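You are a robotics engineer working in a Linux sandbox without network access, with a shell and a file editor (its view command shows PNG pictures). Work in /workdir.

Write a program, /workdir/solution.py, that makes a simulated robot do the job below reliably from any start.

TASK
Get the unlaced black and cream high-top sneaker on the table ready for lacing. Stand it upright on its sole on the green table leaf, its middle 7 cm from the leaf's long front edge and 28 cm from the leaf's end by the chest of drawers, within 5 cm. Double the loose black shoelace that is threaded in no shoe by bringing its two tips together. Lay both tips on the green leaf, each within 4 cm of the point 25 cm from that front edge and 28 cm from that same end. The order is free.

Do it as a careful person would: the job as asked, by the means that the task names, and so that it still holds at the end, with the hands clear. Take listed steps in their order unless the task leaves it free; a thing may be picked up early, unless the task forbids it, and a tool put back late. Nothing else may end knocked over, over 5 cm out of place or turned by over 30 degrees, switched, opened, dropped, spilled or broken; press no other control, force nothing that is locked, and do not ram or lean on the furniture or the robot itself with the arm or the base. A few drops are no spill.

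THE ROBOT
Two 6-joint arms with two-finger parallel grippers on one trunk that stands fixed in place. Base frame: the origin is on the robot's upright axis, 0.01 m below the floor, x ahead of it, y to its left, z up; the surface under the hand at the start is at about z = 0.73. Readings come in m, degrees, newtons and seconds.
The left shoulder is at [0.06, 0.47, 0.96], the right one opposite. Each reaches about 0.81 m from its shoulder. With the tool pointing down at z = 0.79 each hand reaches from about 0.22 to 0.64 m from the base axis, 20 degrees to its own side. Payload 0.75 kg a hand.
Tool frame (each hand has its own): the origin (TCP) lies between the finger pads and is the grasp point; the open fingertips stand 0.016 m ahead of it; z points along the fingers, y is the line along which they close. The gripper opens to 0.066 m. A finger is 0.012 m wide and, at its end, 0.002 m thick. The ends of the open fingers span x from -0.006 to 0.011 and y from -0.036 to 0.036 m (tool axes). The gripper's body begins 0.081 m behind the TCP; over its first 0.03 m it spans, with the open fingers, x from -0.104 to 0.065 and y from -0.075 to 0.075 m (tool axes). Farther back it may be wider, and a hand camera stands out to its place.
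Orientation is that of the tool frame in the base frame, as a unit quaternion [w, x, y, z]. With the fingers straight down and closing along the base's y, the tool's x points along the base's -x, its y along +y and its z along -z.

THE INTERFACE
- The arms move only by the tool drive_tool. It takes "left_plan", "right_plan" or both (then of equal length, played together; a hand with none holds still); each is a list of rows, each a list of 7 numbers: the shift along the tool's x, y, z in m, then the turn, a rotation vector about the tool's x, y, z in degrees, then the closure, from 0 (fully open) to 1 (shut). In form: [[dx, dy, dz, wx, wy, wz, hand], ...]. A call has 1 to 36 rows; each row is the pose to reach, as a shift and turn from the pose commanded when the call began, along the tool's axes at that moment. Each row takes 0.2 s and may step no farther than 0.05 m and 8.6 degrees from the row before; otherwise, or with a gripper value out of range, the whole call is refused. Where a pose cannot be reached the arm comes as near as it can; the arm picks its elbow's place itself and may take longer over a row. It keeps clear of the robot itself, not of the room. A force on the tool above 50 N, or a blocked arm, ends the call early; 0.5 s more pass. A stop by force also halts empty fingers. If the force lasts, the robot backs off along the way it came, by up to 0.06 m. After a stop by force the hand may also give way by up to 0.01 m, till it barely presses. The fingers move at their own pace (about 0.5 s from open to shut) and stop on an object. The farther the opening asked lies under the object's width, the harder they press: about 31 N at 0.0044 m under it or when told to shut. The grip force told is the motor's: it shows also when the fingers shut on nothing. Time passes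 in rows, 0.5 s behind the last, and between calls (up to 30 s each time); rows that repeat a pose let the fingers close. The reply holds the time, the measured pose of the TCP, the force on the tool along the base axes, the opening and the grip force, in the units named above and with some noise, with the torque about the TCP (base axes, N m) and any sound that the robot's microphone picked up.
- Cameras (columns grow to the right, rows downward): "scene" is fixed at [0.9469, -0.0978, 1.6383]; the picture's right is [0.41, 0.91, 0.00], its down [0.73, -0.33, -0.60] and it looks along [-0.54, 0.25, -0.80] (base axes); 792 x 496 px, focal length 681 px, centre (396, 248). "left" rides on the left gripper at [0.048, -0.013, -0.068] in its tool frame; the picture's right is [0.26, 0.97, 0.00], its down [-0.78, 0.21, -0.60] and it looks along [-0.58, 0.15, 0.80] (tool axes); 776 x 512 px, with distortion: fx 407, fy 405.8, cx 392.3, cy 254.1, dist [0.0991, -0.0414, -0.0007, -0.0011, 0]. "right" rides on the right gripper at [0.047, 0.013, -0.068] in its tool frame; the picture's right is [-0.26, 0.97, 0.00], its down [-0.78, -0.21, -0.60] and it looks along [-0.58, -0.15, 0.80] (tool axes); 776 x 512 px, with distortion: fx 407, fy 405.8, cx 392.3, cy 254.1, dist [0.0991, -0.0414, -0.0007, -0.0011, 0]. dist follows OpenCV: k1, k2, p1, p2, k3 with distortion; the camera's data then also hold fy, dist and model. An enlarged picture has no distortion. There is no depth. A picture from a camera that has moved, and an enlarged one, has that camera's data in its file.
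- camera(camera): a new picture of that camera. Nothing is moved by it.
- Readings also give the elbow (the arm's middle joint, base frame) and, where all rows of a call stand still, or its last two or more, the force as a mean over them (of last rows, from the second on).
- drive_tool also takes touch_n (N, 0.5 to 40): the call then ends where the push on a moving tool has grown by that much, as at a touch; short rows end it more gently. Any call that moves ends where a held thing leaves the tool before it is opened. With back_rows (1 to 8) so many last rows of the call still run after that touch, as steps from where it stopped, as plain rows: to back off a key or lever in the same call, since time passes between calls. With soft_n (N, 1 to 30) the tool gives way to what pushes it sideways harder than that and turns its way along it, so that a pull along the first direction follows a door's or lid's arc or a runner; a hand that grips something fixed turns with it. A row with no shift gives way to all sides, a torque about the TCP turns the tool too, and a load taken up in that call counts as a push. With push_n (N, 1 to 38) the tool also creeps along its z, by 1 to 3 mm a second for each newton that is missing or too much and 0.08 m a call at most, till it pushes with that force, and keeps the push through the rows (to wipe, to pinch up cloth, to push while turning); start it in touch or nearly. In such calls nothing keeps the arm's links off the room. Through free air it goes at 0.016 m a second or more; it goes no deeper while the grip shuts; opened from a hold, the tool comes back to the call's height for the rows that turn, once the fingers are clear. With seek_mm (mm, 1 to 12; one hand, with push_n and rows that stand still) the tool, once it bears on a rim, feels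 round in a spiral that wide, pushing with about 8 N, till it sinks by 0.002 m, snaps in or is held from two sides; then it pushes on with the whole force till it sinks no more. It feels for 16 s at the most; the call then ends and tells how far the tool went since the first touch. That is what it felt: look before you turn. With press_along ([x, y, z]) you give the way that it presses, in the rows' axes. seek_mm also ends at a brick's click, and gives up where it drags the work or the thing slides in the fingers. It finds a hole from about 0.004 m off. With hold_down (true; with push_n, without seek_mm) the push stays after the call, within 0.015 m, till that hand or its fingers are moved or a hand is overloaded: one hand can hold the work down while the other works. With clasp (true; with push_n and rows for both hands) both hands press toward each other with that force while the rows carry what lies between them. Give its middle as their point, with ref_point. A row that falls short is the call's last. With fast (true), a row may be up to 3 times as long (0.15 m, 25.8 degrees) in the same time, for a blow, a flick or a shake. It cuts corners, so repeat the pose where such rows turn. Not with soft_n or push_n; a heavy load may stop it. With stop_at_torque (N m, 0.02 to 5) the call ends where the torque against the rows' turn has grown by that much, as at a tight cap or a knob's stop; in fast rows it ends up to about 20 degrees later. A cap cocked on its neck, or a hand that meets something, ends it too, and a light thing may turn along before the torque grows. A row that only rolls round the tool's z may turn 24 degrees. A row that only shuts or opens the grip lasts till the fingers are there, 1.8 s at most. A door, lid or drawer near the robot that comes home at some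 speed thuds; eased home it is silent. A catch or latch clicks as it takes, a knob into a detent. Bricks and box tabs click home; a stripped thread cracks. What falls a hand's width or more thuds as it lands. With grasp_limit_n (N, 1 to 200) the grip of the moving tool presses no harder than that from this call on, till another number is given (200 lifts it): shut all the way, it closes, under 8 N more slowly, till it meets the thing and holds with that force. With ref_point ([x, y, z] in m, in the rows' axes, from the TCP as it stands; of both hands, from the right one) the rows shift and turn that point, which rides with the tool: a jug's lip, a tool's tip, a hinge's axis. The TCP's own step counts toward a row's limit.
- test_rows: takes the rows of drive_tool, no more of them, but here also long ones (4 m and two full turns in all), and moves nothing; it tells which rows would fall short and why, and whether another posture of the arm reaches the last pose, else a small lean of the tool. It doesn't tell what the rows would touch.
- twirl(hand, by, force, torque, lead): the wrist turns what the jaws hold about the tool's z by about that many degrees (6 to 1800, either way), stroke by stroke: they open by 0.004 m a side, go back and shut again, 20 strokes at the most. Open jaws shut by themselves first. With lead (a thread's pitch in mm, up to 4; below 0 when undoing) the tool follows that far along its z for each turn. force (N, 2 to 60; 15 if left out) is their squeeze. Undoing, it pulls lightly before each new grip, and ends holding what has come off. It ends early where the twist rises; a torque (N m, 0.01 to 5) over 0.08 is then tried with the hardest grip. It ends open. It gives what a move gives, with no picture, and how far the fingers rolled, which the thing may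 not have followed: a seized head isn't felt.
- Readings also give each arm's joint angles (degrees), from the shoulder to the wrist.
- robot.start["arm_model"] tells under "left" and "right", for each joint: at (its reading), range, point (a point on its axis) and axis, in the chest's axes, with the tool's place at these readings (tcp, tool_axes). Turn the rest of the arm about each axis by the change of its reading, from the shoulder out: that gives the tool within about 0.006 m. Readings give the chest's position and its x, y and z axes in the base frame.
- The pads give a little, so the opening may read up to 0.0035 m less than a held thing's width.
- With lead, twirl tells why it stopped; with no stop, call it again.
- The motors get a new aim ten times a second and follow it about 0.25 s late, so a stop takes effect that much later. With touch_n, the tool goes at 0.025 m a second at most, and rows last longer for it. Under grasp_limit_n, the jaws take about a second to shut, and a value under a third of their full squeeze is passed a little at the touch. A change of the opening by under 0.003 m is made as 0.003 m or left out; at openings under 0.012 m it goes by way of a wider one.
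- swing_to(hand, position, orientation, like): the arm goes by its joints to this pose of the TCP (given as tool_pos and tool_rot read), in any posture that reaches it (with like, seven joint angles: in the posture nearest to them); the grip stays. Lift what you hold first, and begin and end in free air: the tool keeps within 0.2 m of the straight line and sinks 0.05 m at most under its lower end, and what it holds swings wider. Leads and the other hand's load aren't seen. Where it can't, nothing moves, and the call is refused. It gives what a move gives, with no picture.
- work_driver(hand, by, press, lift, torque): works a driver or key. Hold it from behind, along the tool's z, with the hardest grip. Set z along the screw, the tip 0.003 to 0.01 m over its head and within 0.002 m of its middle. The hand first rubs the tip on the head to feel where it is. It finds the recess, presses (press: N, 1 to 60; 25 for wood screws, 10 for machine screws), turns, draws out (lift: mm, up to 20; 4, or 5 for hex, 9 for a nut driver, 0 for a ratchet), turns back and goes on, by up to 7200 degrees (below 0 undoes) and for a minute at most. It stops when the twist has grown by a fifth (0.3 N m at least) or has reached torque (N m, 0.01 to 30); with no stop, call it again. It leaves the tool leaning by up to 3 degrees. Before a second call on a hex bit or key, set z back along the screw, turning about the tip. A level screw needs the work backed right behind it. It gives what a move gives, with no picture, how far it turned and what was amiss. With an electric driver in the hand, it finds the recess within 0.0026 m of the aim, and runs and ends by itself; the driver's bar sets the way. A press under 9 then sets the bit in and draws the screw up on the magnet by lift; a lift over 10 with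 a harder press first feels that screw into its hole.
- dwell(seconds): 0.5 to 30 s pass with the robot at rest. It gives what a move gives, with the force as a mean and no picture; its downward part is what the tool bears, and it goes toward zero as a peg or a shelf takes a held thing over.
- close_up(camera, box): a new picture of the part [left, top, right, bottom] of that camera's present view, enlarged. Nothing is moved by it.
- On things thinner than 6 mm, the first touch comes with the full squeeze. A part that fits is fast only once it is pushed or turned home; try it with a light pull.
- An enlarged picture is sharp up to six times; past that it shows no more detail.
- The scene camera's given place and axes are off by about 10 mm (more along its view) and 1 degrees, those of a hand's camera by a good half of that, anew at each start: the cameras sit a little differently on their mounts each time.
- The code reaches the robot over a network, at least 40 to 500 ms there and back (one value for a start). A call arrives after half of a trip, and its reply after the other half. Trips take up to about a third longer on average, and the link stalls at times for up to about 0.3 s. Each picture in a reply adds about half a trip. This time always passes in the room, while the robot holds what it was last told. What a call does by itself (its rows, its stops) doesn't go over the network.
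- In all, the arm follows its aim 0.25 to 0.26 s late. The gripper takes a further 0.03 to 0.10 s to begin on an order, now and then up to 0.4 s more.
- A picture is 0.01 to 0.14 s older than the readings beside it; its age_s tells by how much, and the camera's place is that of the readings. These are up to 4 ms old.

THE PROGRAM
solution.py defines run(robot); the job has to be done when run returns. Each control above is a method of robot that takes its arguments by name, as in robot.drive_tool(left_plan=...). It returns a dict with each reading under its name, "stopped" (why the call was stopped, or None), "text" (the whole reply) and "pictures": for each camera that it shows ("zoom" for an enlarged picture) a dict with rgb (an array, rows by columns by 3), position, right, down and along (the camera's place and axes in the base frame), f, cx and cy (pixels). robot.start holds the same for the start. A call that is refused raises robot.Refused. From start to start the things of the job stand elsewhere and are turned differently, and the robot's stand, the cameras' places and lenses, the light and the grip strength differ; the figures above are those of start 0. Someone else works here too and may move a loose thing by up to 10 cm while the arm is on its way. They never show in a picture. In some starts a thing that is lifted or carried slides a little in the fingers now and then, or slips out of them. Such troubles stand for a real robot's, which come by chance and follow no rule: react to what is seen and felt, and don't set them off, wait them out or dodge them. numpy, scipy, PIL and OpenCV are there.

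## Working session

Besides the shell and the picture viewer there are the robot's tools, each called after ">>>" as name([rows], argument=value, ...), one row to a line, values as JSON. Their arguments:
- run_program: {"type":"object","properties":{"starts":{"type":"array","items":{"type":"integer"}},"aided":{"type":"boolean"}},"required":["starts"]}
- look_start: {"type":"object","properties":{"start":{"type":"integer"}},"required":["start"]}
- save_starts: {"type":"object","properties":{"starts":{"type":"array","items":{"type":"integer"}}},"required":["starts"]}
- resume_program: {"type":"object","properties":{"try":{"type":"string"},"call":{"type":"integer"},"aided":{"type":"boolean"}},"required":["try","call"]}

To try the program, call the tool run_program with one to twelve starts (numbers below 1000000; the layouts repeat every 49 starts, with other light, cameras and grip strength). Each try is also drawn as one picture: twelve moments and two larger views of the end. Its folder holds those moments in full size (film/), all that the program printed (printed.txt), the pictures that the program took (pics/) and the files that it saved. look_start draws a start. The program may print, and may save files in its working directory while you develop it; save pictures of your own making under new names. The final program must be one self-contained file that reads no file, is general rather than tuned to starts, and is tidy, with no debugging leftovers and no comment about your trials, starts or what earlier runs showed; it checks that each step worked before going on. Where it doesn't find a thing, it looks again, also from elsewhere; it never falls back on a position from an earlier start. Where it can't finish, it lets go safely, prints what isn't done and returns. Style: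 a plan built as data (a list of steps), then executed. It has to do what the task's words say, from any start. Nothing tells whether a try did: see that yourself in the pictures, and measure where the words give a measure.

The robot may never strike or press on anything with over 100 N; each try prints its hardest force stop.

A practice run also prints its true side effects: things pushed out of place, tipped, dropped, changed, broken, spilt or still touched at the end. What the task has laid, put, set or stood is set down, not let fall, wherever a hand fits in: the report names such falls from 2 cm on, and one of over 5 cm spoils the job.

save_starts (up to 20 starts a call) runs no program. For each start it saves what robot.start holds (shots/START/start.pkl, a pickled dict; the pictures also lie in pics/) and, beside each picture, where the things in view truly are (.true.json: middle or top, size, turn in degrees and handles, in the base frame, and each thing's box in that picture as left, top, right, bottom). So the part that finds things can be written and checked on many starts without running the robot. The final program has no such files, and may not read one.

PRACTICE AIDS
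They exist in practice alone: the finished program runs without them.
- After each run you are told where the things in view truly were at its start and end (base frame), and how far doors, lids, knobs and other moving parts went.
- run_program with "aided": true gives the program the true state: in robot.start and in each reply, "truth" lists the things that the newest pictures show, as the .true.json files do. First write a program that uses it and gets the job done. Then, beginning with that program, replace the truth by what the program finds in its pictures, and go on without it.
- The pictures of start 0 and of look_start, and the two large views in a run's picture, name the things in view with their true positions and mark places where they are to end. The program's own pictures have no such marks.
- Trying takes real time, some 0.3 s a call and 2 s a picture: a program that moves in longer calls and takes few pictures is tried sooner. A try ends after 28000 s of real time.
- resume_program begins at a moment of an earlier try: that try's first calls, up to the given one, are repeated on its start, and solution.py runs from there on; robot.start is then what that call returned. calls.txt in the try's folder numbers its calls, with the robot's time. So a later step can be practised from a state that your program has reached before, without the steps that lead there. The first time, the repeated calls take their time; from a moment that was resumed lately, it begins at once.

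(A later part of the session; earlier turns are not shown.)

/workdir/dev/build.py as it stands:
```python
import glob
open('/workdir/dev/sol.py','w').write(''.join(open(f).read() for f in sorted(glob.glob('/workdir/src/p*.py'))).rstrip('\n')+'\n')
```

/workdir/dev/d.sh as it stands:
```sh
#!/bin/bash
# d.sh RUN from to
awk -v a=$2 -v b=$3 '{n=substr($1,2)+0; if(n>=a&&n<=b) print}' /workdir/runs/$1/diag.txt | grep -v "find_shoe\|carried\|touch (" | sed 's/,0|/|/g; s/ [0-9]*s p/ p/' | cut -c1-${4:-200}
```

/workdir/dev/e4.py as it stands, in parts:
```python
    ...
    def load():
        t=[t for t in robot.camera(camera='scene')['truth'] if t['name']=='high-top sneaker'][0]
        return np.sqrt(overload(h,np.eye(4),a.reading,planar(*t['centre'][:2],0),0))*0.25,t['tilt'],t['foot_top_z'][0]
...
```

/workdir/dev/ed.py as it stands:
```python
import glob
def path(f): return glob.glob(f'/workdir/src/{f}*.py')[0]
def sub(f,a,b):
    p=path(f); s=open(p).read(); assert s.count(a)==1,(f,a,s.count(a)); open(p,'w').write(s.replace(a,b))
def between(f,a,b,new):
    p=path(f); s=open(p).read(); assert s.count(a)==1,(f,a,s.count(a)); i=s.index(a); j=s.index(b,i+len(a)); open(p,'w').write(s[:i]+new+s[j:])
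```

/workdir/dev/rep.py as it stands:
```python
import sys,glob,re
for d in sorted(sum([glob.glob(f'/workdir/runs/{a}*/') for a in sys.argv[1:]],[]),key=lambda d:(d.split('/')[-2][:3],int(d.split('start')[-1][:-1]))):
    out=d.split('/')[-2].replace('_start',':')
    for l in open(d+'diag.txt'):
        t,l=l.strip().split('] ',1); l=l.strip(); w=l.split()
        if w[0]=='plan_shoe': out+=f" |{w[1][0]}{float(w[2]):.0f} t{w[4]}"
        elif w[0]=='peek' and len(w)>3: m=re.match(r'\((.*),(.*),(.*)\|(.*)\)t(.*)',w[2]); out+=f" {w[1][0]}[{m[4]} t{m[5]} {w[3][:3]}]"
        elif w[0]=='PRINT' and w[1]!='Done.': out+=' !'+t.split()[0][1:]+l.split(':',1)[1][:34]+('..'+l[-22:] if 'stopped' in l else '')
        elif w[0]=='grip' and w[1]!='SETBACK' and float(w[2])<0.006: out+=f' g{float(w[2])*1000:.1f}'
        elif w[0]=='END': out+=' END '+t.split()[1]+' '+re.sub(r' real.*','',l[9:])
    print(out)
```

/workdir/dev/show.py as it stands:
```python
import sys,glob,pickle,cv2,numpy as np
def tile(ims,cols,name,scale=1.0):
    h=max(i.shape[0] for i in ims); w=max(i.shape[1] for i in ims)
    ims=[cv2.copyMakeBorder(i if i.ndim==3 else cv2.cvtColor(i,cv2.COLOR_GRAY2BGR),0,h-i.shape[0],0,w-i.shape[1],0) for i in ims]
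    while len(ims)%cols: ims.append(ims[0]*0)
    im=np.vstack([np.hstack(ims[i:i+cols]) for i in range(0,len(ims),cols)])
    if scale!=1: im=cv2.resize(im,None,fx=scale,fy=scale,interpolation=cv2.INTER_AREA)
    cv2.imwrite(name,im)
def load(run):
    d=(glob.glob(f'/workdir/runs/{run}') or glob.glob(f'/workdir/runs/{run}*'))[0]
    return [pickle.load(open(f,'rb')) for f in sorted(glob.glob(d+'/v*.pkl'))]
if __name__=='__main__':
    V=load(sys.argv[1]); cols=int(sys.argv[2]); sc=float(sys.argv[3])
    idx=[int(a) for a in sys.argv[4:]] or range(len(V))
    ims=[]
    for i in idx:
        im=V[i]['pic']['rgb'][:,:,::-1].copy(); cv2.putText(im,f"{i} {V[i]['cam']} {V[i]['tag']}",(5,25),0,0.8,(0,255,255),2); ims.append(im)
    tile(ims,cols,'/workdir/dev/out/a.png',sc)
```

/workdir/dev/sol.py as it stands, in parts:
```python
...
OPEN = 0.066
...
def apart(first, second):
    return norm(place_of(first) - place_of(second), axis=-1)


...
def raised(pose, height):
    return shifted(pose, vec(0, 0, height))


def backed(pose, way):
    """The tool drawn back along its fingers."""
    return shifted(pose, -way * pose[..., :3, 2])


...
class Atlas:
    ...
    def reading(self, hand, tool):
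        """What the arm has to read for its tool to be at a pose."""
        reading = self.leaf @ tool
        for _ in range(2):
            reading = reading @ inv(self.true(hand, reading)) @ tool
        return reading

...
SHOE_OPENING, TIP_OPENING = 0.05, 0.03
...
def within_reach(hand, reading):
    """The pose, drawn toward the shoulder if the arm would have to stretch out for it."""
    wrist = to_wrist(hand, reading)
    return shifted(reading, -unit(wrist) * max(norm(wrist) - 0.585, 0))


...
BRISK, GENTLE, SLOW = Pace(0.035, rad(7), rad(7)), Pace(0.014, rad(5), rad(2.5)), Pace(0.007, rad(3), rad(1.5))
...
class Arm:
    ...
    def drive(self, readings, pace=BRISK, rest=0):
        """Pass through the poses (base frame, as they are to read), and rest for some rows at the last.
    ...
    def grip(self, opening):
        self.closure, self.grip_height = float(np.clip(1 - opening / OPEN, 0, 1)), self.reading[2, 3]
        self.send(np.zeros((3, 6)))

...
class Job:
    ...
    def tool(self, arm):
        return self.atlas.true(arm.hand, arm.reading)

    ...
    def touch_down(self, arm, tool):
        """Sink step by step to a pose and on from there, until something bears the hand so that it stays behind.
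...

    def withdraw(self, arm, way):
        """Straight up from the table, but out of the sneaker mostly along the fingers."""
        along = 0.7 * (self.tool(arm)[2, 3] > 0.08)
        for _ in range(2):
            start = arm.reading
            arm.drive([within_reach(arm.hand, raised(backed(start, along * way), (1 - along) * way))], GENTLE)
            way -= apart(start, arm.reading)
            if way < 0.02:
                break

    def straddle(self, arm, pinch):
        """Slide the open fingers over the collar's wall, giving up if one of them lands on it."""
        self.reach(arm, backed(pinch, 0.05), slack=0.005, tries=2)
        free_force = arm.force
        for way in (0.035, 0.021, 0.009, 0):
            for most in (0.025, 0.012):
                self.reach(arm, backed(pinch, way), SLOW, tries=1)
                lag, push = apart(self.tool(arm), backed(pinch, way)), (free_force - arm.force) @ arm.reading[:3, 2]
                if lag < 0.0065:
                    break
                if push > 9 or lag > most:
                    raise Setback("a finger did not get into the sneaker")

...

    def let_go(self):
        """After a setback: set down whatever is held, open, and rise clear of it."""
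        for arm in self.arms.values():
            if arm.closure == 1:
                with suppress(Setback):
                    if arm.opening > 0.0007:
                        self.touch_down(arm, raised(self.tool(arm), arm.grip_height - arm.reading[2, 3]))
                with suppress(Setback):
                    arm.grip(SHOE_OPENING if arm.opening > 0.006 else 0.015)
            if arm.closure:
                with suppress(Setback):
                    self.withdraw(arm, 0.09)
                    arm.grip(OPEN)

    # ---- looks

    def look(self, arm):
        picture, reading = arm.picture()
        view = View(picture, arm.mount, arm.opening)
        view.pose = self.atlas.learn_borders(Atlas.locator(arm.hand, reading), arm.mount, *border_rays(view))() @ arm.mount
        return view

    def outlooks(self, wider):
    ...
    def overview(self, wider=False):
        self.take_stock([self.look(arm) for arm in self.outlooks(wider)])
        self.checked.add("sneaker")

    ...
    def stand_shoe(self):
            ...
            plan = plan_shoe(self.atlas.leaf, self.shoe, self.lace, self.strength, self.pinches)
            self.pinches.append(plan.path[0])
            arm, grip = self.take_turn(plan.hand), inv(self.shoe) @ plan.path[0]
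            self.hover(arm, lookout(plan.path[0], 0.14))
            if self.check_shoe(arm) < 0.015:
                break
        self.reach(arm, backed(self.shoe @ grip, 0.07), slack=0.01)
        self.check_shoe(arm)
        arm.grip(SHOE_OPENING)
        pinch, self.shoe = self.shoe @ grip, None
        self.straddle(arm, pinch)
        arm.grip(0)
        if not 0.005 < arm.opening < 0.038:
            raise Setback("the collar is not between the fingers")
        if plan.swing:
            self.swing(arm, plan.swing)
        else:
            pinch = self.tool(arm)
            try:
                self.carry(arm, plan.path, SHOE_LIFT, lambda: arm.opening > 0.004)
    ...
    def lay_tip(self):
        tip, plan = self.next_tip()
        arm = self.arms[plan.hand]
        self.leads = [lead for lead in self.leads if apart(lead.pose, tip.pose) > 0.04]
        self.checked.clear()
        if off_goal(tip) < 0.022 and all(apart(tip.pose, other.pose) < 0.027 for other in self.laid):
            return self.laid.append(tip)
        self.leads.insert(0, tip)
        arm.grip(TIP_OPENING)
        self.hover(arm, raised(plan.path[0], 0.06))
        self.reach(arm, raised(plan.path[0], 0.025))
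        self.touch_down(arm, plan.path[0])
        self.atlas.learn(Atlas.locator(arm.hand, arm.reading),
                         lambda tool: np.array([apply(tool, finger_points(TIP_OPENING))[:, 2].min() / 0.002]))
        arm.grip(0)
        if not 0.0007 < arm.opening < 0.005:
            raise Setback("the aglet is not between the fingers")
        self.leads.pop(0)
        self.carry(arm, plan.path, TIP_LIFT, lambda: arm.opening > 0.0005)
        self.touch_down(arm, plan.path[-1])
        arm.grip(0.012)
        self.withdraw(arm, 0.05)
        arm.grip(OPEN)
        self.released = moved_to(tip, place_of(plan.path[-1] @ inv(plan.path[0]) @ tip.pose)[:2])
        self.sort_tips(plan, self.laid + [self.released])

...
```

```bash
cd /workdir/dev; python3 rep.py 029; ./d.sh 029_start37 0 140 170; sed -n '/^1[0-9] /,/^9[0-9] /p' ../runs/029_start37/moves.txt | head -90
```

```text
029:16 |l7 t13 p[26 t0 o24] f[24 t2 o22] f[9 t2 o22] |r1 t5 p[9 t2 o21] c[92 t3 o21] g1.9 g1.9 g1.9 g1.9 END 411s (79,279,76|92)t0 tips (245,282,1|-131) (253,273,1|-136)
029:30 |r11 t30 p[-150 t0 o16] f[-162 t11 o13] f[-144 t9 o13] |l1 t5 p[-151 t4 o32] c[-84 t6 o24] g1.6 g1.6 END 353s (81,280,76|-88)t0 tips (240,286,1|-41) (248,266,1|-141)
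029:31 |r2 t12 p[-1 t1 o27] c[90 t8 o21] g1.6 g1.7 END 236s (70,288,76|92)t0 tips (243,272,2|-113) (250,262,2|84)
029:34 |r0 t5 p[47 t0 o24] c[87 t2 o24] g1.8 g1.8 END 255s (75,287,76|88)t0 tips (265,297,2|137) (262,272,2|46)
029:37 |r8 t19 p[-86 t0 o13] f[-82 t10 o12] f[-51 t1 o12] |l0 t5 p[-51 t4 o26] c[-92 t4 o25] g1.7 g1.7 g2.0 END 360s (73,273,76|-93)t0 tips (262,296,3|137) (257,271,1|-178)
029:38 |r6 t18 p[86 t0 o33] c[82 t4 o26] g1.9 g2.1 END 277s (83,285,76|82)t0 tips (255,260,6|56)
029:39 |l7 t30 p[-73 t0 o13] c[-89 t1 o13] g1.7 g1.7 END 226s (77,275,75|-90)t0 tips (246,284,1|-65) (254,273,1|61)
029:40 |r7 t13 p[88 t0 o29] f[87 t4 o22] f[115 t11 o21] |l3 t8 p[80 t2 o11] c[-94 t5 o10] g1.8 g1.8 END 330s (56,278,75|-95)t0 tips (260,293,1|129) (242,291,1|-123)
029:42 |r7 t19 p[65 t0 o13] f[73 t5 o13] f[89 t1 o13] |l2 t13 p[87 t0 o10] c[89 t10 o10] g1.9 g1.9 END 322s (82,276,76|89)t0 tips (260,294,2|172) (249,273,2|-133)
029:43 |l3 t13 p[-88 t0 o28] c[-89 t2 o27] g1.7 g1.7 END 243s (90,280,76|-91)t0 tips (246,289,2|-120) (245,277,2|-165)
029:44 |r2 t12 p[87 t3 o30] c[88 t9 o24] g1.9 g1.9 g1.6 END 290s (82,291,76|89)t0 tips (255,294,2|156) (252,266,2|118)
029:46 |l7 t8 p[-107 t3 o29] f[-106 t3 o29] f[-133 t2 o28] |r5 t24 p[-131 t1 o14] c[93 t3 o14] g1.6 g1.9 END 328s (72,262,76|95)t0 tips (247,288,2|-139) (254,271,2|30)
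[14 p4] stock shoe (362,110|-89) true (365,112,76|-88)t0 leads (278,449|44)1.0 (260,61|127)0.9 true (282,454,1|40)t4 (262,62,1|129)t3
[14 p4] plan_shoe right 7.6 (325,195,122|90) 19 -> (94,364,122|118) 19
[26 p6] grip right 0.0134 (324,194,122|90) [-19. -13.   2.]
[26 p6]    peek pinch (366,113,76|-86)t0 o13.4
[28 p6] flex 2 [-19. -12.  -8.] 29.0
[28 p6]    peek flex (369,124,92|-82)t10 o12.6
[32 p6] flex 2 [15. 21.  6.] 36.0
[32 p6]    peek flex (174,320,77|-51)t1 o12.6
[45 p10] stock shoe (170,318|-49) true (174,320,77|-51)t1 leads (279,450|39)1.1 (237,101|71)0.8 true (282,454,1|41)t4 (243,107,1|77)t4
[45 p10] plan_shoe left 0.4 (89,415,113|-139) 5 -> (76,406,113|-180) 5
[57 p12] grip left 0.0266 (91,415,112|-140) [ 0. -4.  8.]
[57 p12]    peek pinch (175,326,82|-51)t4 o26.6
[87 p16] stock shoe (67,275|-93) true (73,273,76|-93)t0 leads (279,450|41)0.9 (239,106|79)0.9 (306,307|179)0.4 true (282,454,1|41)t4 (243,107,1|77)t3
[87 p16] plan_tip left 2.4 (274,446,16|41) 8 -> (250,292,18|164) 24
[92 p17]   tips (281,451|39)0.72/24 true (282,454,1|41)t4 (243,107,1|77)t3
[92 p17] plan_tip left 2.2 (275,447,16|39) 8 -> (250,293,17|170) 24
[102 p17] grip left 0.0017 (280,444,15|39) [-7.  6.  8.]
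[120 p18]   tips (261,290|162)0.55/37 true (262,293,4|156)t3 (243,107,1|81)t3
[120 p18] sorted goal (250,289|167) laid (261,290|162) leads (239,106|79) (306,307|179)
[120 p18] plan_tip right 0.2 (238,101,16|79) 0 -> (257,270,16|151) 12
[124 p19]   tips (238,106|80)0.82/25 (304,103|94)0.30/5 true (262,293,4|156)t3 (243,107,1|81)t3
[124 p19] plan_tip right 0.2 (237,101,16|80) 0 -> (257,270,16|146) 12
[134 p19] grip right 0.0017 (239,105,19|80) [-4. -2. 11.]
10 l err [ 1.  4. -3.] F 12 z  elb 100 o66.1 travel
11 r err [-1. -1.  2.] F 17 z  elb 71 o66.1 travel
13 r err [2. 3. 2.] F 11 z  elb 68 o66.1 travel
15 r err [ 0.  0. -7.] F 29 z 252 elb 31 o66.1 travel
17 r err [-1.  1. -1.] F 6 z 187 elb 32 o66.1 reach
20 r err [1. 0. 5.] F 11 z 175 elb 34 o50.1 reach
21 r err [0. 0. 0.] F 12 z 170 elb 35 o50.1 reach
22 r err [-2.  0. -3.] F 5 z 153 elb 36 o50.1 reach
23 r err [ 0. -0. -0.] F 6 z 142 elb 37 o50.1 reach
24 r err [-0.  0. -2.] F 12 z 129 elb 37 o50.1 reach
25 r err [ 1. -1. -0.] F 24 z 122 elb 36 o50.1 reach
30 r err [ 4. -4. -4.] F 24 z 150 elb 30 o12.6 swing
34 r err [ 0. -2. -0.] F 9 z 207 elb 32 o49.8 withdraw
37 r err [-1. -4. -2.] F 18 z 460 elb 72 o65.8 travel
39 r err [-1. -2.  6.] F 19 z 469 elb 68 o65.8 travel
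41 r err [ 4. -2. -6.] F 14 z 435 elb 100 o65.8 travel
42 l err [-5. -3. -2.] F 19 z 455 elb 71 o66.1 travel
44 l err [ 2.  3. -1.] F 19 z 456 elb 68 o66.1 travel
47 l err [ 4. -4. -3.] F 22 z 249 elb 58 o66.1 travel
49 l err [-0.  0.  2.] F 8 z 185 elb 69 o66.1 reach
52 l err [-0. -2.  2.] F 8 z 165 elb 71 o50.1 reach
53 l err [-0.  1. -0.] F 7 z 148 elb 73 o50.1 reach
54 l err [-1. -1. -0.] F 7 z 134 elb 74 o50.1 reach
55 l err [ 1. -3.  3.] F 10 z 125 elb 75 o49.8 reach
56 l err [-1.  0. -1.] F 10 z 112 elb 76 o50.1 reach
58 l err [  0.   6. -11.] F 15 z 130 elb 76 o26.0 carry
59 l err [-1.  1. -1.] F 14 z 140 elb 76 o26.0 carry
60 l err [-0. -2.  5.] F 21 z 148 elb 74 o26.0 carry
61 l err [-1.  1.  1.] F 6 z 144 elb 75 o26.0 carry
62 l err [ 0.  0. -1.] F 8 z 142 elb 75 o26.0 carry
63 l err [ 1.  2. -3.] F 20 z 140 elb 76 o26.0 carry
64 l err [-1. -0. -1.] F 17 z 143 elb 76 o26.0 carry
65 l err [-0.  1. -1.] F 19 z 142 elb 76 o26.0 carry
66 l err [ 1.  1. -0.] F 20 z 143 elb 76 o26.0 carry
67 l err [ 1. -1.  1.] F 24 z 144 elb 76 o25.8 carry
68 l err [ 0. -1.  4.] F 5 z 137 elb 77 o25.8 touch_down
69 l err [-0.  1. -1.] F 7 z 124 elb 78 o25.5 touch_down
70 l err [-1.  1.  0.] F 3 z 117 elb 78 o25.5 touch_down
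71 l err [-1. -1.  1.] F 5 z 112 elb 78 o25.5 touch_down
72 l err [-1. -1.  5.] F 13 z 112 elb 78 o25.5 touch_down
73 l err [-1. -1.  5.] F 26 z 112 elb 78 o25.5 touch_down
76 l err [ -3.  -1. -11.] F 15 z 191 elb 72 o49.6 withdraw
79 l err [-1.  1. -2.] F 19 z 455 elb 71 o65.5 travel
81 l err [2. 0. 4.] F 11 z 461 elb 68 o65.5 travel
83 l err [-2.  1. -1.] F 14 z 437 elb 99 o65.5 travel
84 r err [-4.  5.  3.] F 16 z 464 elb 70 o65.8 travel
86 r err [ 1.  1. -2.] F 17 z 460 elb 68 o65.8 travel
88 r err [ 1. -2. -3.] F 13 z 438 elb 99 o65.8 travel
91 l err [-2.  0. -8.] F 19 z 112 elb 34 o65.5 travel
```

```bash
cd /workdir/dev; python3 - <<'E'
import pickle
log=pickle.load(open('../runs/029_start37/log.pkl','rb'))
print(log[76][2].keys())
for i in range(50,82):
    n,kw,r=log[i]
    if n=='drive_tool': print(i,len(list(kw.values())[0]),round(r['time_s'],1),r['left_tool_pos'],r['left_force'],r['left_wrist_torque'],r['left_opening'],r['left_finger_force'],{k:v for k,v in r.items() if 'sound' in k or 'heard' in k})
E
ls ../runs/029_start37 ../runs/029_start37/film; sed -n 76,86p ../runs/029_start37/calls.txt | cut -c1-200
```

```text
dict_keys(['stopped', 'time_s', 'left_tool_pos', 'left_tool_rot', 'left_force', 'left_wrist_torque', 'left_opening', 'left_finger_force', 'left_joint angles', 'left_elbow', 'right_tool_pos', 'right_tool_rot', 'right_force', 'right_wrist_torque', 'right_opening', 'right_finger_force', 'right_joint angles', 'right_elbow', "left joints allow a turn about the tool's z of", 'chest position', 'chest axes', 'truth', 'pictures'])
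51 3 102.9 [0.3452, 0.1066, 0.8963] [3.0, -4.9, 5.7] [0.39, 0.1, 0.01] 0.0501 0.0 {}
52 2 103.9 [0.3391, 0.1033, 0.8791] [3.4, -3.8, 6.3] [0.21, 0.28, 0.04] 0.0501 0.1 {}
53 3 105.1 [0.3382, 0.1069, 0.8617] [1.9, -3.2, 6.1] [0.33, 0.16, 0.0] 0.0501 0.0 {}
54 2 106.2 [0.3368, 0.1059, 0.8479] [3.0, -3.1, 5.5] [0.26, 0.28, 0.05] 0.0501 0.0 {}
55 2 107.2 [0.3376, 0.1048, 0.8387] [1.8, -5.5, 8.2] [0.22, 0.05, -0.02] 0.0498 0.2 {}
56 2 108.2 [0.3356, 0.1085, 0.8262] [0.9, -5.9, 7.6] [0.22, 0.07, -0.05] 0.0501 0.0 {}
57 3 114.3 [0.3359, 0.1078, 0.8256] [0.0, -3.5, 8.1] [-0.11, -0.04, 0.01] 0.0266 32.6 {}
58 6 116.3 [0.3339, 0.1168, 0.8441] [3.8, -4.6, -13.6] [0.19, -0.04, -0.04] 0.026 32.4 {}
59 2 117.3 [0.3325, 0.1118, 0.8542] [-1.1, 3.1, -13.7] [0.36, 0.07, -0.06] 0.026 33.0 {}
60 2 118.4 [0.3344, 0.1061, 0.8617] [-11.1, 16.7, -5.5] [0.13, 0.04, -0.08] 0.026 32.9 {}
61 2 119.4 [0.3323, 0.1083, 0.8583] [3.5, -3.7, 1.9] [0.68, 0.5, 0.09] 0.026 32.9 {}
62 2 120.6 [0.3312, 0.1072, 0.8566] [4.1, -6.7, -0.3] [0.74, 0.42, 0.09] 0.026 33.0 {}
63 3 121.8 [0.3295, 0.1076, 0.8539] [11.2, -15.3, -7.9] [0.82, 0.21, 0.01] 0.026 32.9 {}
64 2 123.0 [0.3248, 0.1044, 0.8569] [8.2, -11.2, -10.0] [0.47, 0.02, 0.04] 0.026 33.1 {}
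65 2 124.1 [0.3237, 0.1037, 0.8568] [8.9, -13.0, -10.3] [0.59, 0.1, 0.06] 0.026 33.2 {}
66 2 125.1 [0.323, 0.1019, 0.8574] [9.8, -13.6, -9.5] [0.56, 0.06, 0.08] 0.026 33.3 {}
67 2 126.2 [0.3215, 0.0988, 0.8587] [12.4, -19.1, -7.5] [0.77, 0.16, 0.09] 0.0258 33.1 {}
68 3 127.6 [0.3208, 0.0987, 0.8511] [2.1, -4.0, 2.2] [0.88, 0.04, -0.01] 0.0258 33.2 {}
69 2 128.7 [0.3202, 0.1006, 0.8385] [-4.1, 5.3, -1.9] [0.25, -0.22, -0.08] 0.0255 32.5 {}
70 2 129.7 [0.3196, 0.1009, 0.8312] [-1.2, 2.7, 0.7] [0.84, 0.1, 0.0] 0.0255 32.8 {}
71 1 130.6 [0.3197, 0.0988, 0.8268] [-2.9, 4.5, 2.3] [0.85, 0.18, 0.08] 0.0255 33.2 {}
72 1 131.4 [0.3198, 0.0988, 0.8267] [-3.6, 1.3, 11.5] [1.52, 0.43, 0.21] 0.0255 32.7 {}
73 1 132.2 [0.3198, 0.0989, 0.8266] [-3.0, -3.8, 25.5] [2.29, 0.88, 0.42] 0.0255 33.1 {}
74 1 133.1 [0.3198, 0.0988, 0.8266] [-1.7, -3.2, 16.7] [1.53, 0.42, 0.29] 0.0255 32.8 {}
75 3 134.5 [0.3257, 0.1015, 0.8277] [1.6, 4.4, 16.1] [-0.69, 0.32, -0.42] 0.047 0.2 {}
76 8 136.7 [0.319, 0.0935, 0.9058] [-1.0, 2.7, -14.7] [0.27, -0.39, -0.02] 0.0496 0.0 {}
77 3 138.2 [0.3195, 0.0915, 0.9159] [-0.5, 2.4, -9.5] [-0.14, -0.16, -0.07] 0.0655 0.0 {}
78 20 142.8 [0.3558, 0.1164, 1.1302] [10.8, -14.1, 10.1] [0.3, 0.27, -0.02] 0.0655 0.0 {}
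79 7 144.9 [0.3595, 0.1307, 1.1678] [10.0, -12.9, 10.4] [0.39, 0.2, -0.03] 0.0655 0.0 {}
81 9 147.6 [0.4223, 0.0801, 1.174] [-7.8, 7.4, -4.4] [0.21, 0.38, 0.04] 0.0655 0.1 {}
../runs/029_start37:
calls.txt
diag.txt
film
film.png
log.pkl
moves.txt
pics
printed.txt
solution.py

../runs/029_start37/film:
00_0s.png
01_30s.png
02_50s.png
03_65s.png
04_88s.png
05_114s.png
06_133s.png
07_177s.png
08_208s.png
09_263s.png
10_313s.png
11_361s.png
76 130.6 s drive_tool
77 131.4 s drive_tool
78 132.2 s drive_tool
79 133.1 s drive_tool
80 134.5 s drive_tool
81 136.7 s drive_tool
82 138.2 s drive_tool
83 142.8 s drive_tool
84 144.9 s drive_tool
85 145.0 s camera
86 147.6 s drive_tool
```

```bash
cd /workdir/dev; ls ../runs/029_start37/pics | head -60 | tr '\n' ' '; python3 - <<'E'
from PIL import Image
import glob
a=Image.open('../runs/029_start37/film/06_133s.png'); print(a.size)
E
```

```text
000_left.json 000_left.png 000_right.json 000_right.png 000_scene.json 000_scene.png 009_left.json 009_left.png 011_left.json 011_left.png 015_right.json 015_right.png 018_right.json 018_right.png 021_right.json 021_right.png 023_right.json 023_right.png 034_scene.json 034_scene.png 037_scene.json 037_scene.png 043_scene.json 043_scene.png 050_right.json 050_right.png 052_right.json 052_right.png 056_left.json 056_left.png 059_left.json 059_left.png 063_left.json 063_left.png 065_left.json 065_left.png 075_scene.json 075_scene.png 087_scene.json 087_scene.png 102_left.json 102_left.png 104_left.json 104_left.png 108_right.json 108_right.png 110_right.json 110_right.png 117_left.json 117_left.png 149_left.json 149_left.png 154_right.json 154_right.png 185_right.json 185_right.png 191_left.json 191_left.png 223_left.json 223_left.png (640, 400)
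```

View /workdir/runs/029_start37/film/06_133s.png

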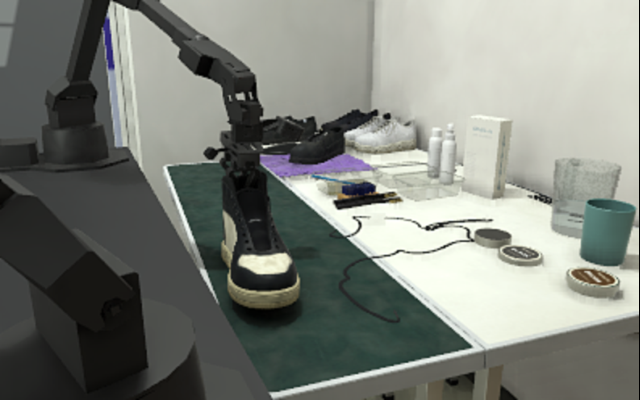

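View /workdir/runs/029_start37/pics/065_left.png

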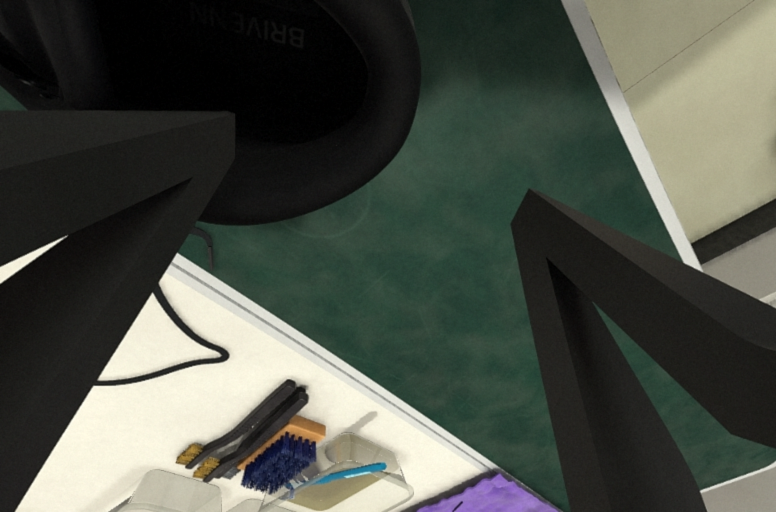

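```bash
cd /workdir/dev; cat > c15.py <<'E'
import sys,glob,pickle,numpy as np
# releases of the shoe: opening before / after, motion at release, force in withdraw, motion at the full opening
for d in sorted(sum([glob.glob(f'/workdir/runs/{a}*/') for a in sys.argv[1:]],[])):
    log=[l for l in pickle.load(open(d+'log.pkl','rb'))]
    for i,(name,kw,r) in enumerate(log):
        if name!='drive_tool' or log[i-1][0]!='drive_tool': continue
        h=list(kw)[0][:-5]; c=kw[h+'_plan'][0][6]; pk=log[i-1][1].get(h+'_plan')
        if pk and pk[0][6]==1 and c<1 and log[i-1][2][h+'_opening']>0.006:
            out=f"{d.split('/')[-2].replace('_start',':'):7} {i:3} o{log[i-1][2][h+'_opening']*1000:.0f}"
            for k in range(i,i+5):
                if log[k][0]!='drive_tool' or h+'_plan' not in log[k][1]: break
                a,b=log[k-1][2],log[k][2]; m=(np.array(b[h+'_tool_pos'])-a[h+'_tool_pos'])*1000
                out+=f" | o{b[h+'_opening']*1000:.1f} xy{np.hypot(*m[:2]):.0f} z{m[2]:.0f} Fz{b[h+'_force'][2]:.0f}"
                if log[k][1][h+'_plan'][0][6]==0: break
            print(out)
E
python3 c15.py 026 028 029
```

```text
026:0    40 o24 | o50.1 xy2 z-0 Fz5 | o50.6 xy7 z87 Fz-10 | o66.0 xy1 z1 Fz-7
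026:11   36 o18 | o50.3 xy1 z0 Fz1 | o50.2 xy52 z36 Fz-5 | o50.2 xy15 z20 Fz-4 | o66.0 xy1 z-1 Fz-3
026:11   79 o12 | o49.7 xy1 z-3 Fz5 | o49.7 xy8 z86 Fz-9 | o65.8 xy1 z1 Fz-7
026:12   34 o11 | o50.1 xy9 z-2 Fz0 | o50.1 xy21 z67 Fz-8 | o66.0 xy1 z1 Fz-9
026:12   73 o14 | o49.8 xy3 z-13 Fz6 | o49.8 xy8 z85 Fz-8 | o66.0 xy1 z1 Fz-8
026:12  114 o28 | o50.1 xy5 z1 Fz2 | o50.1 xy9 z83 Fz-10 | o66.0 xy1 z0 Fz-10
026:13   41 o15 | o49.7 xy0 z-0 Fz-1 | o49.7 xy24 z78 Fz-11 | o65.7 xy0 z1 Fz0
026:14   41 o32 | o49.8 xy2 z-0 Fz9 | o49.8 xy13 z87 Fz-9 | o66.0 xy0 z1 Fz-8
026:32   53 o11 | o50.4 xy8 z0 Fz-1 | o50.4 xy12 z91 Fz-8 | o65.9 xy1 z4 Fz-2
026:32   93 o12 | o50.0 xy5 z-3 Fz2 | o50.0 xy5 z84 Fz-9 | o65.9 xy1 z0 Fz-9
026:33   33 o13 | o49.9 xy1 z-3 Fz4 | o49.9 xy25 z68 Fz-9 | o65.9 xy1 z3 Fz-7
026:33   75 o12 | o49.6 xy0 z0 Fz-0 | o49.6 xy23 z79 Fz-9 | o65.6 xy0 z0 Fz2
026:45   32 o20 | o49.5 xy2 z3 Fz4 | o49.5 xy6 z88 Fz-9 | o65.7 xy0 z2 Fz-5
026:45   73 o14 | o49.8 xy4 z-5 Fz5 | o50.5 xy21 z83 Fz-8 | o66.0 xy0 z0 Fz-10
026:5    32 o14 | o50.7 xy10 z-5 Fz1 | o50.1 xy39 z65 Fz-2 | o66.1 xy1 z-1 Fz-4
026:5    72 o11 | o49.6 xy11 z-4 Fz10 | o50.4 xy22 z83 Fz-9 | o66.1 xy0 z1 Fz-9
026:6    33 o12 | o50.0 xy0 z0 Fz0 | o50.0 xy36 z80 Fz-1 | o65.9 xy0 z-1 Fz-2
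026:6    71 o26 | o50.0 xy2 z-0 Fz6 | o50.3 xy2 z87 Fz-10 | o65.9 xy1 z1 Fz-6
026:6   111 o26 | o48.6 xy1 z0 Fz15 | o50.3 xy6 z84 Fz-10 | o65.9 xy1 z1 Fz-9
026:8    32 o24 | o49.7 xy3 z0 Fz0 | o49.7 xy12 z89 Fz-9 | o65.7 xy0 z3 Fz-9
026:8    72 o12 | o50.2 xy1 z-0 Fz4 | o50.2 xy15 z85 Fz-8 | o66.0 xy0 z1 Fz-6
026:9    31 o15 | o49.7 xy1 z-3 Fz4 | o49.7 xy24 z85 Fz-9 | o65.8 xy0 z0 Fz-10
026:9    69 o24 | o49.4 xy1 z0 Fz2 | o49.4 xy10 z89 Fz-8 | o65.5 xy1 z2 Fz-6
028:15   43 o11 | o49.8 xy2 z-0 Fz6 | o49.8 xy8 z86 Fz-10 | o65.8 xy1 z1 Fz-10
028:16   32 o22 | o50.2 xy5 z1 Fz2 | o50.5 xy22 z71 Fz-8 | o65.5 xy1 z2 Fz-1
028:16   73 o21 | o49.6 xy1 z-1 Fz3 | o49.6 xy7 z92 Fz-8 | o65.6 xy0 z2 Fz-8
028:16  214 o23 | o50.2 xy1 z1 Fz0 | o50.2 xy5 z87 Fz-8 | o66.0 xy1 z1 Fz-8
028:19   32 o17 | o50.3 xy6 z-1 Fz4 | o50.3 xy47 z40 Fz-3 | o50.3 xy12 z23 Fz-4 | o66.0 xy1 z-1 Fz-3
028:19   73 o27 | o49.7 xy2 z0 Fz6 | o49.8 xy7 z89 Fz-8 | o65.8 xy2 z2 Fz-8
028:20   35 o14 | o50.3 xy0 z-1 Fz-2 | o50.4 xy54 z34 Fz2 | o50.3 xy15 z10 Fz-1 | o66.0 xy0 z0 Fz0
028:20   79 o23 | o49.3 xy5 z-1 Fz7 | o49.6 xy11 z86 Fz-9 | o65.6 xy1 z1 Fz-9
028:22   63 o15 | o49.9 xy5 z0 Fz-2 | o49.9 xy36 z69 Fz-1 | o65.9 xy2 z-1 Fz-2
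028:22  103 o10 | o50.2 xy1 z0 Fz0 | o50.2 xy10 z79 Fz-8 | o65.9 xy0 z1 Fz-9
028:23   30 o15 | o49.8 xy1 z0 Fz1 | o50.0 xy27 z80 Fz-1 | o66.0 xy2 z-0 Fz-2
028:23   69 o12 | o50.0 xy1 z-5 Fz6 | o50.3 xy7 z88 Fz-9 | o66.0 xy0 z0 Fz-10
028:25   33 o28 | o50.0 xy3 z1 Fz1 | o50.2 xy19 z69 Fz-8 | o66.1 xy1 z0 Fz-9
028:25   77 o11 | o49.3 xy9 z-8 Fz6 | o49.7 xy14 z87 Fz-8 | o65.7 xy1 z1 Fz-7
028:26   32 o13 | o50.2 xy0 z0 Fz-2 | o50.2 xy35 z81 Fz2 | o66.0 xy1 z3 Fz-6
028:26   71 o26 | o49.4 xy2 z-2 Fz6 | o49.7 xy7 z85 Fz-10 | o65.5 xy1 z1 Fz-7
028:27   32 o12 | o50.0 xy0 z0 Fz-1 | o50.0 xy14 z88 Fz-8 | o66.0 xy1 z2 Fz0
028:27  104 o22 | o49.9 xy1 z0 Fz-0 | o49.9 xy12 z82 Fz-9 | o65.9 xy0 z1 Fz-2
028:29   33 o19 | o49.6 xy2 z-2 Fz1 | o49.6 xy47 z66 Fz-2 | o65.5 xy1 z-0 Fz-4
028:29   74 o24 | o50.0 xy5 z-0 Fz5 | o50.2 xy5 z84 Fz-9 | o65.9 xy0 z2 Fz-8
028:32   52 o11 | o49.8 xy5 z0 Fz-1 | o49.8 xy9 z89 Fz-8 | o65.7 xy1 z6 Fz-7
028:32   88 o15 | o50.2 xy0 z-0 Fz1 | o50.2 xy13 z70 Fz-9 | o65.9 xy0 z2 Fz-9
028:33   33 o12 | o50.6 xy0 z0 Fz-2 | o50.6 xy33 z52 Fz-3 | o50.6 xy9 z27 Fz-1 | o65.9 xy2 z-1 Fz-2
028:33   77 o26 | o49.9 xy2 z-1 Fz6 | o50.2 xy5 z86 Fz-9 | o65.9 xy1 z1 Fz-3
029:16   34 o23 | o49.3 xy4 z1 Fz2 | o49.6 xy19 z73 Fz-8 | o65.6 xy1 z4 Fz-8
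029:16   76 o21 | o50.5 xy3 z-1 Fz4 | o50.5 xy7 z92 Fz-7 | o66.0 xy0 z3 Fz-1
029:30   36 o13 | o50.4 xy2 z-4 Fz3 | o50.4 xy37 z56 Fz-1 | o50.4 xy8 z21 Fz0 | o66.0 xy1 z-1 Fz-2
029:30   81 o24 | o50.0 xy4 z-2 Fz3 | o50.0 xy3 z86 Fz-8 | o66.0 xy1 z1 Fz-8
029:31   42 o22 | o49.7 xy1 z-3 Fz5 | o49.7 xy14 z86 Fz-9 | o65.7 xy1 z1 Fz-8
029:34   46 o24 | o49.3 xy2 z-0 Fz12 | o50.0 xy6 z83 Fz-9 | o66.1 xy0 z0 Fz-8
029:37   33 o13 | o49.8 xy0 z0 Fz4 | o49.8 xy20 z87 Fz-9 | o65.8 xy0 z2 Fz-4
029:37   75 o26 | o47.0 xy6 z1 Fz16 | o49.6 xy10 z78 Fz-15 | o65.5 xy2 z10 Fz-10
029:38   44 o26 | o49.4 xy2 z-2 Fz10 | o50.1 xy17 z83 Fz-10 | o65.9 xy0 z1 Fz-9
029:39   43 o14 | o49.6 xy0 z0 Fz-0 | o50.0 xy33 z76 Fz-10 | o66.0 xy1 z1 Fz-6
029:40   35 o21 | o49.7 xy2 z-0 Fz4 | o50.2 xy19 z69 Fz-8 | o66.0 xy1 z1 Fz-8
029:40   79 o11 | o49.5 xy2 z-4 Fz6 | o49.5 xy8 z85 Fz-9 | o65.6 xy1 z2 Fz-9
029:42   34 o14 | o49.9 xy0 z-0 Fz0 | o49.9 xy21 z64 Fz-8 | o49.9 xy4 z22 Fz-9 | o65.9 xy1 z1 Fz-3
029:42   76 o10 | o50.6 xy2 z-4 Fz6 | o50.6 xy11 z87 Fz-8 | o65.9 xy1 z1 Fz-5
029:43   46 o27 | o50.2 xy2 z1 Fz2 | o50.2 xy17 z79 Fz-10 | o66.1 xy1 z2 Fz-10
029:44   43 o24 | o50.2 xy2 z-0 Fz1 | o50.0 xy17 z89 Fz-9 | o65.9 xy1 z1 Fz-9
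029:46   31 o29 | o49.6 xy1 z-1 Fz5 | o49.9 xy21 z85 Fz-8 | o65.9 xy0 z1 Fz-8
029:46   72 o14 | o50.2 xy6 z-7 Fz1 | o50.2 xy16 z85 Fz-3 | o65.9 xy0 z-0 Fz-5
```

```bash
cd /workdir/dev; ./d.sh 029_start38 50 200 170; echo; ./d.sh 029_start16 85 300 170; echo;  ./d.sh 029_start44 50 300 170; cat v1.py
```

```text
[57 p10] stock shoe (85,284|81) true (83,285,76|82)t0 leads (219,504|-71)1.2 (292,25|-84)0.3 true (218,503,1|-71)t1 (253,28,1|-127)t0
[57 p10] plan_tip left 1.1 (217,509,16|-71) 0 -> (250,297,16|-95) 12
[59 p11]   tips (218,503|-72)0.76/50 true (218,503,1|-71)t1 (253,28,1|-127)t0
[59 p11] plan_tip left 3.6 (217,508,16|-72) 0 -> (248,297,16|-83) 12
[70 p11] grip left 0.0019 (218,507,15|-72) [-1. -0. 12.]
[89 p12]   tips (247,292|-84)0.67/50 true (245,290,4|-80)t10 (254,27,1|-123)t0
[89 p12] sorted goal (250,289|-53) laid (247,292|-84) leads (292,25|-84)
[89 p12] plan_tip right 0.2 (292,30,16|-84) 0 -> (263,280,16|116) 12
[95 p13]   tips (258,28|-118)0.37/27 true (245,290,4|-80)t10 (254,27,1|-123)t0
[95 p13] plan_tip right 5.2 (258,27,16|62) 0 -> (258,275,17|-124) 6
[95 p13] plan_tip right 0.2 (258,27,16|62) 0 -> (258,275,17|-124) 6
[99 p14]   tips (257,25|-122)0.51/14 true (245,290,4|-80)t10 (254,27,1|-123)t0
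[99 p14] plan_tip right 5.0 (260,30,16|-122) 0 -> (246,269,16|164) 6
[99 p14] plan_tip right 0.0 (260,30,16|-122) 0 -> (246,269,16|164) 6
[102 p15]   tips (258,28|-122)0.41/24 true (245,290,4|-80)t10 (254,27,1|-123)t0
[102 p15] plan_tip right 0.9 (260,32,16|-122) 0 -> (255,267,16|72) 18
[112 p15] grip right 0.0021 (263,35,16|-122) [-10.  -2.  12.]
[131 p16]   tips  true (245,290,4|-82)t19 (255,260,6|56)t70
[131 p16] sorted goal (258,276|57) laid (258,276|58) (247,292|-84) leads
[140 p20] stock shoe (85,285|81) true (83,285,76|82)t0 leads (243,230|89)0.3 true (255,260,6|56)t70
[141 p20] PRINT Done.
[142 p21] END shoe (83,285,76|82)t0 tips (255,260,6|56) real 512 cpu 27

[89 p16] stock shoe (78,276|91) true (79,279,76|92)t0 leads (272,76|18)1.8 (194,566|170)1.0 true (193,568,1|169)t0 (273,77,1|17)t3
[89 p16] plan_tip right 8.5 (270,76,17|-162) 8 -> (248,184,15|65) 24
[93 p17]   tips (273,77|16)0.79/45 true (273,77,1|17)t3
[93 p17] plan_tip right 8.7 (271,77,17|-164) 8 -> (248,184,15|69) 24
[103 p17] grip right 0.0019 (277,69,16|-165) [ 6.  4. 10.]
[123 p18]   tips (264,203|-112)0.58/14 true (262,202,1|-111)t3
[123 p18] sorted goal (250,271|-125) laid leads (264,203|-112) (194,566|170)
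[123 p18] plan_tip left 0.4 (266,210,16|-112) 8 -> (244,264,16|-145) 0
[128 p19]   tips (264,201|-111)0.83/13 true (193,568,1|169)t0 (262,202,1|-111)t3
[128 p19] plan_tip left 0.6 (267,209,16|-111) 16 -> (244,266,16|-144) 0
[139 p19] grip left 0.0019 (269,206,14|-111) [-13.   8.   6.]
[160 p20]   tips (238,262|-124)0.74/36 true (236,263,1|-126)t3
[160 p20] sorted goal (250,271|-144) laid leads (238,262|-124) (194,566|170)
[160 p20] plan_tip left 0.3 (242,268,16|-124) 8 -> (255,275,16|-146) 0
[162 p21]   tips (237,261|-125)0.94/30 true (236,263,1|-126)t3
[162 p21] plan_tip left 0.3 (241,267,16|-125) 8 -> (256,276,16|-150) 0
[172 p21] grip left 0.0019 (240,268,14|-125) [ 4. -2. 10.]
[192 p22]   tips (253,273|-142)0.74/31 true (193,568,1|169)t0 (252,274,1|-141)t3
[192 p22] sorted goal (250,271|-150) laid (253,273|-142) leads (194,566|170)
[192 p22] plan_tip left 0.1 (199,566,16|170) 0 -> (249,288,16|-132) 0
[195 p23]   tips (195,564|169)0.94/34 true (193,568,1|169)t0 (252,274,1|-141)t3
[195 p23] plan_tip left 0.1 (200,563,16|169) 0 -> (249,288,16|-133) 0
[205 p23] grip left 0.0019 (200,559,14|169) [-11.  -1.  16.]
[225 p24]   tips (253,271|-136)0.81/17 (246,280|-131)0.76/34 true (245,282,1|-131)t0 (253,273,1|-136)t3
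[225 p24] sorted goal (246,284|-133) laid (246,280|-131) (253,271|-136) leads
[234 p28] stock shoe (79,278|91) true (79,279,76|92)t0 leads (246,281|-131)3.6 true (245,282,1|-131)t0 (253,273,1|-136)t3
[235 p28] PRINT Done.
[236 p29] END shoe (79,279,76|92)t0 tips (245,282,1|-131) (253,273,1|-136) real 788 cpu 38

[56 p10] stock shoe (82,288|89) true (82,291,76|89)t0 leads (196,38|-163)1.9 (263,478|55)1.7 true (262,482,2|55)t2 (196,37,2|-162)t1
[56 p10] plan_tip right 0.4 (201,39,16|-163) 0 -> (253,264,16|132) 12
[60 p11]   tips (195,38|-162)0.79/40 true (262,482,2|55)t2 (196,37,2|-162)t1
[60 p11] plan_tip right 0.3 (200,40,16|-162) 0 -> (253,264,16|128) 12
[70 p11] grip right 0.0019 (203,38,15|-163) [ 2.  1. 15.]
[90 p12]   tips (254,275|116)0.82/46 true (262,482,2|55)t2 (254,274,2|116)t1
[90 p12] sorted goal (250,271|128) laid (254,275|116) leads (263,478|55)
[90 p12] plan_tip left 0.0 (260,474,16|55) 0 -> (254,298,16|-173) 6
[96 p13]   tips (262,474|55)0.85/18 true (262,482,2|55)t2 (254,274,2|116)t1
[96 p13] plan_tip left 0.0 (259,470,16|55) 0 -> (258,297,17|176) 6
[106 p13] grip left 0.0019 (258,471,17|55) [-8.  6. 18.]
[126 p14]   tips (249,305|154)0.83/19 (255,270|118)0.82/8 true (248,310,2|154)t2 (254,274,2|116)t1
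[126 p14] sorted goal (254,296|176) laid (255,270|118) leads (249,305|154)
[126 p14] plan_tip left 0.7 (251,304,17|154) 8 -> (260,286,17|170) 12
[128 p15]   tips (255,269|116)0.89/16 (249,305|154)0.83/19 true (248,310,2|154)t2 (254,274,2|116)t1
[128 p15] plan_tip left 0.7 (251,304,17|154) 8 -> (261,286,17|170) 12
[138 p15] grip left 0.0016 (256,303,17|155) [-14.  17.  10.]
[157 p16]   tips (257,289|155)0.91/18 (254,262|118)0.72/17 true (255,294,2|156)t2 (252,266,2|118)t1
[157 p16] sorted goal (254,292|170) laid (257,289|155) (254,262|118) leads
[167 p20] stock shoe (81,288|88) true (82,291,76|89)t0 leads (253,264|117)2.9 true (255,294,2|156)t2 (252,266,2|118)t1
[168 p20] PRINT Done.
[169 p21] END shoe (82,291,76|89)t0 tips (255,294,2|156) (252,266,2|118) real 553 cpu 27
import sys,pickle,cv2,numpy as np
from wrap import unpack
from show import tile
run=sys.argv[1]; cols=int(sys.argv[2]); sc=float(sys.argv[3]); want=[int(a) for a in sys.argv[4:]]
log=pickle.load(open(f'/workdir/runs/{run}/log.pkl','rb')); n=0; ims=[]
for i,(name,kw,r) in enumerate(log):
    if name=='camera':
        n+=1
        if n in want or not want:
            im=unpack(r)['pictures'][kw['camera']]['rgb'][:,:,::-1].copy(); cv2.putText(im,f"p{n} c{i} {kw['camera']}",(5,25),0,0.8,(0,255,255),2); ims.append(im)
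tile(ims,cols,'/workdir/dev/out/a.png',sc)
```

```bash
cd /workdir/dev; python3 v1.py 029_start38 2 0.9 12 16
```

```text
(no output)
```

View /workdir/dev/out/a.png

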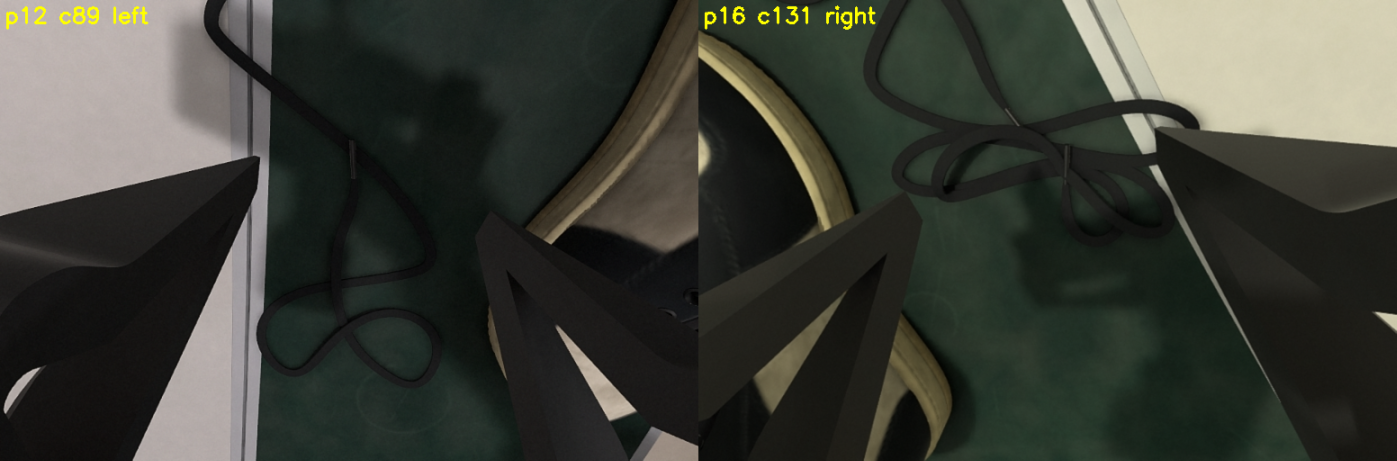

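```bash
cd /workdir/dev; cat > /tmp/e.py <<'E'
from ed import *
between('p6','    def withdraw(self, arm, way):','    def straddle(','''    def withdraw(self, arm, way, along):
        """Rise by a way, a share of it along the fingers and the rest straight up."""
        for _ in range(2):
            start = arm.reading
            arm.drive([within_reach(arm.hand, raised(backed(start, along * way), (1 - along) * way))], GENTLE)
            way -= apart(start, arm.reading)
            if way < 0.02:
                break

    def release(self, arm):
        """Open and rise clear. A collar may cling to a finger, so there the hand opens once more before it has risen far."""
        in_collar = self.tool(arm)[2, 3] > 0.08
        for wider, way, along in ((0.03, 0.018, 1), (0.012, 0.072, 0.65)) if in_collar else ((0.01, 0.05, 0),):
            arm.grip(arm.opening + wider)
            self.withdraw(arm, way, along)
        arm.grip(OPEN)

''')
between('p6','    def let_go(self):','    # ---- looks','''    def let_go(self):
        """After a setback: set down whatever is held, open, and rise clear of it."""
        for arm in self.arms.values():
            with suppress(Setback):
                if arm.closure == 1 and arm.opening > 0.0007:
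                    self.touch_down(arm, raised(self.tool(arm), arm.grip_height - arm.reading[2, 3]))
            with suppress(Setback):
                if arm.closure:
                    self.release(arm)

''')
sub('p6','''        arm.grip(SHOE_OPENING)
        self.withdraw(arm, 0.09)
        arm.grip(OPEN)
        self.overview()''','''        self.release(arm)
        self.overview()''')
sub('p6','''        arm.grip(0.012)
        self.withdraw(arm, 0.05)
        arm.grip(OPEN)
''','''        self.release(arm)
''')
E
PYTHONPATH=. python3 /tmp/e.py; python3 build.py; python3 - <<'E'
import glob,re,pickle,numpy as np
# did the shoe or tips ever jump between looks without my touching them?
for d in sorted(glob.glob('/workdir/runs/02[1-9]*/')):
    prev=None
    for l in open(d+'diag.txt'):
        if 'grip' in l: prev=None
        m=re.search(r'find_shoe.* true \((-?\d+),(-?\d+),',l)
        if m:
            p=np.array([int(m[1]),int(m[2])])
            if prev is not None and np.linalg.norm(p-prev)>8: print(d.split('/')[-2],l.split(']')[0],prev,p)
            prev=p
E
```

```text
021_start18 [113 273s p28 [349 279] [350 271]
021_start28 [42 96s p10 [384 214] [377 204]Traceback (most recent call last):
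  File "<stdin>", line 5, in <module>
FileNotFoundError: [Errno 2] No such file or directory: '/workdir/runs/022_start1/diag.txt'
```

```bash
cd /workdir/dev; cat > c16.py <<'E'
import sys,glob,re,pickle,numpy as np,os
# did the shoe or tips ever jump between looks without my pinching them?
for d in sorted(sum([glob.glob(f'/workdir/runs/{a}*/') for a in sys.argv[1:]],[])):
    if not os.path.exists(d+'log.pkl'): continue
    log=pickle.load(open(d+'log.pkl','rb')); prev={}
    for i,(n,kw,r) in enumerate(log):
        if n=='drive_tool' and list(kw.values())[0][0][6]==1: prev={k:v for k,v in prev.items() if 'sneaker' not in k and 'lace' not in k}
        if not r.get('pictures'): continue
        names=[t['name'] for t in r.get('truth') or []]
        for t in r.get('truth') or []:
            if t['name'] in ('high-top sneaker','shoelace') and names.count(t['name'])==1 and t['name']!='shoelace':
                p=np.array(t['centre'][:2]); k=t['name']
                if k in prev and np.linalg.norm(p-prev[k])>0.012: print(d.split('/')[-2],i,k,prev[k],p)
                prev[k]=p
E
OMP_NUM_THREADS=1 python3 c16.py 01 02
```

```text
020_start1 35 high-top sneaker [ 0.56  -0.091] [ 0.568 -0.11 ]
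021_start28 35 high-top sneaker [ 0.561 -0.023] [ 0.554 -0.033]
028_start16 91 high-top sneaker [0.278 0.091] [0.235 0.134]
028_start16 93 high-top sneaker [0.235 0.134] [0.246 0.19 ]
```

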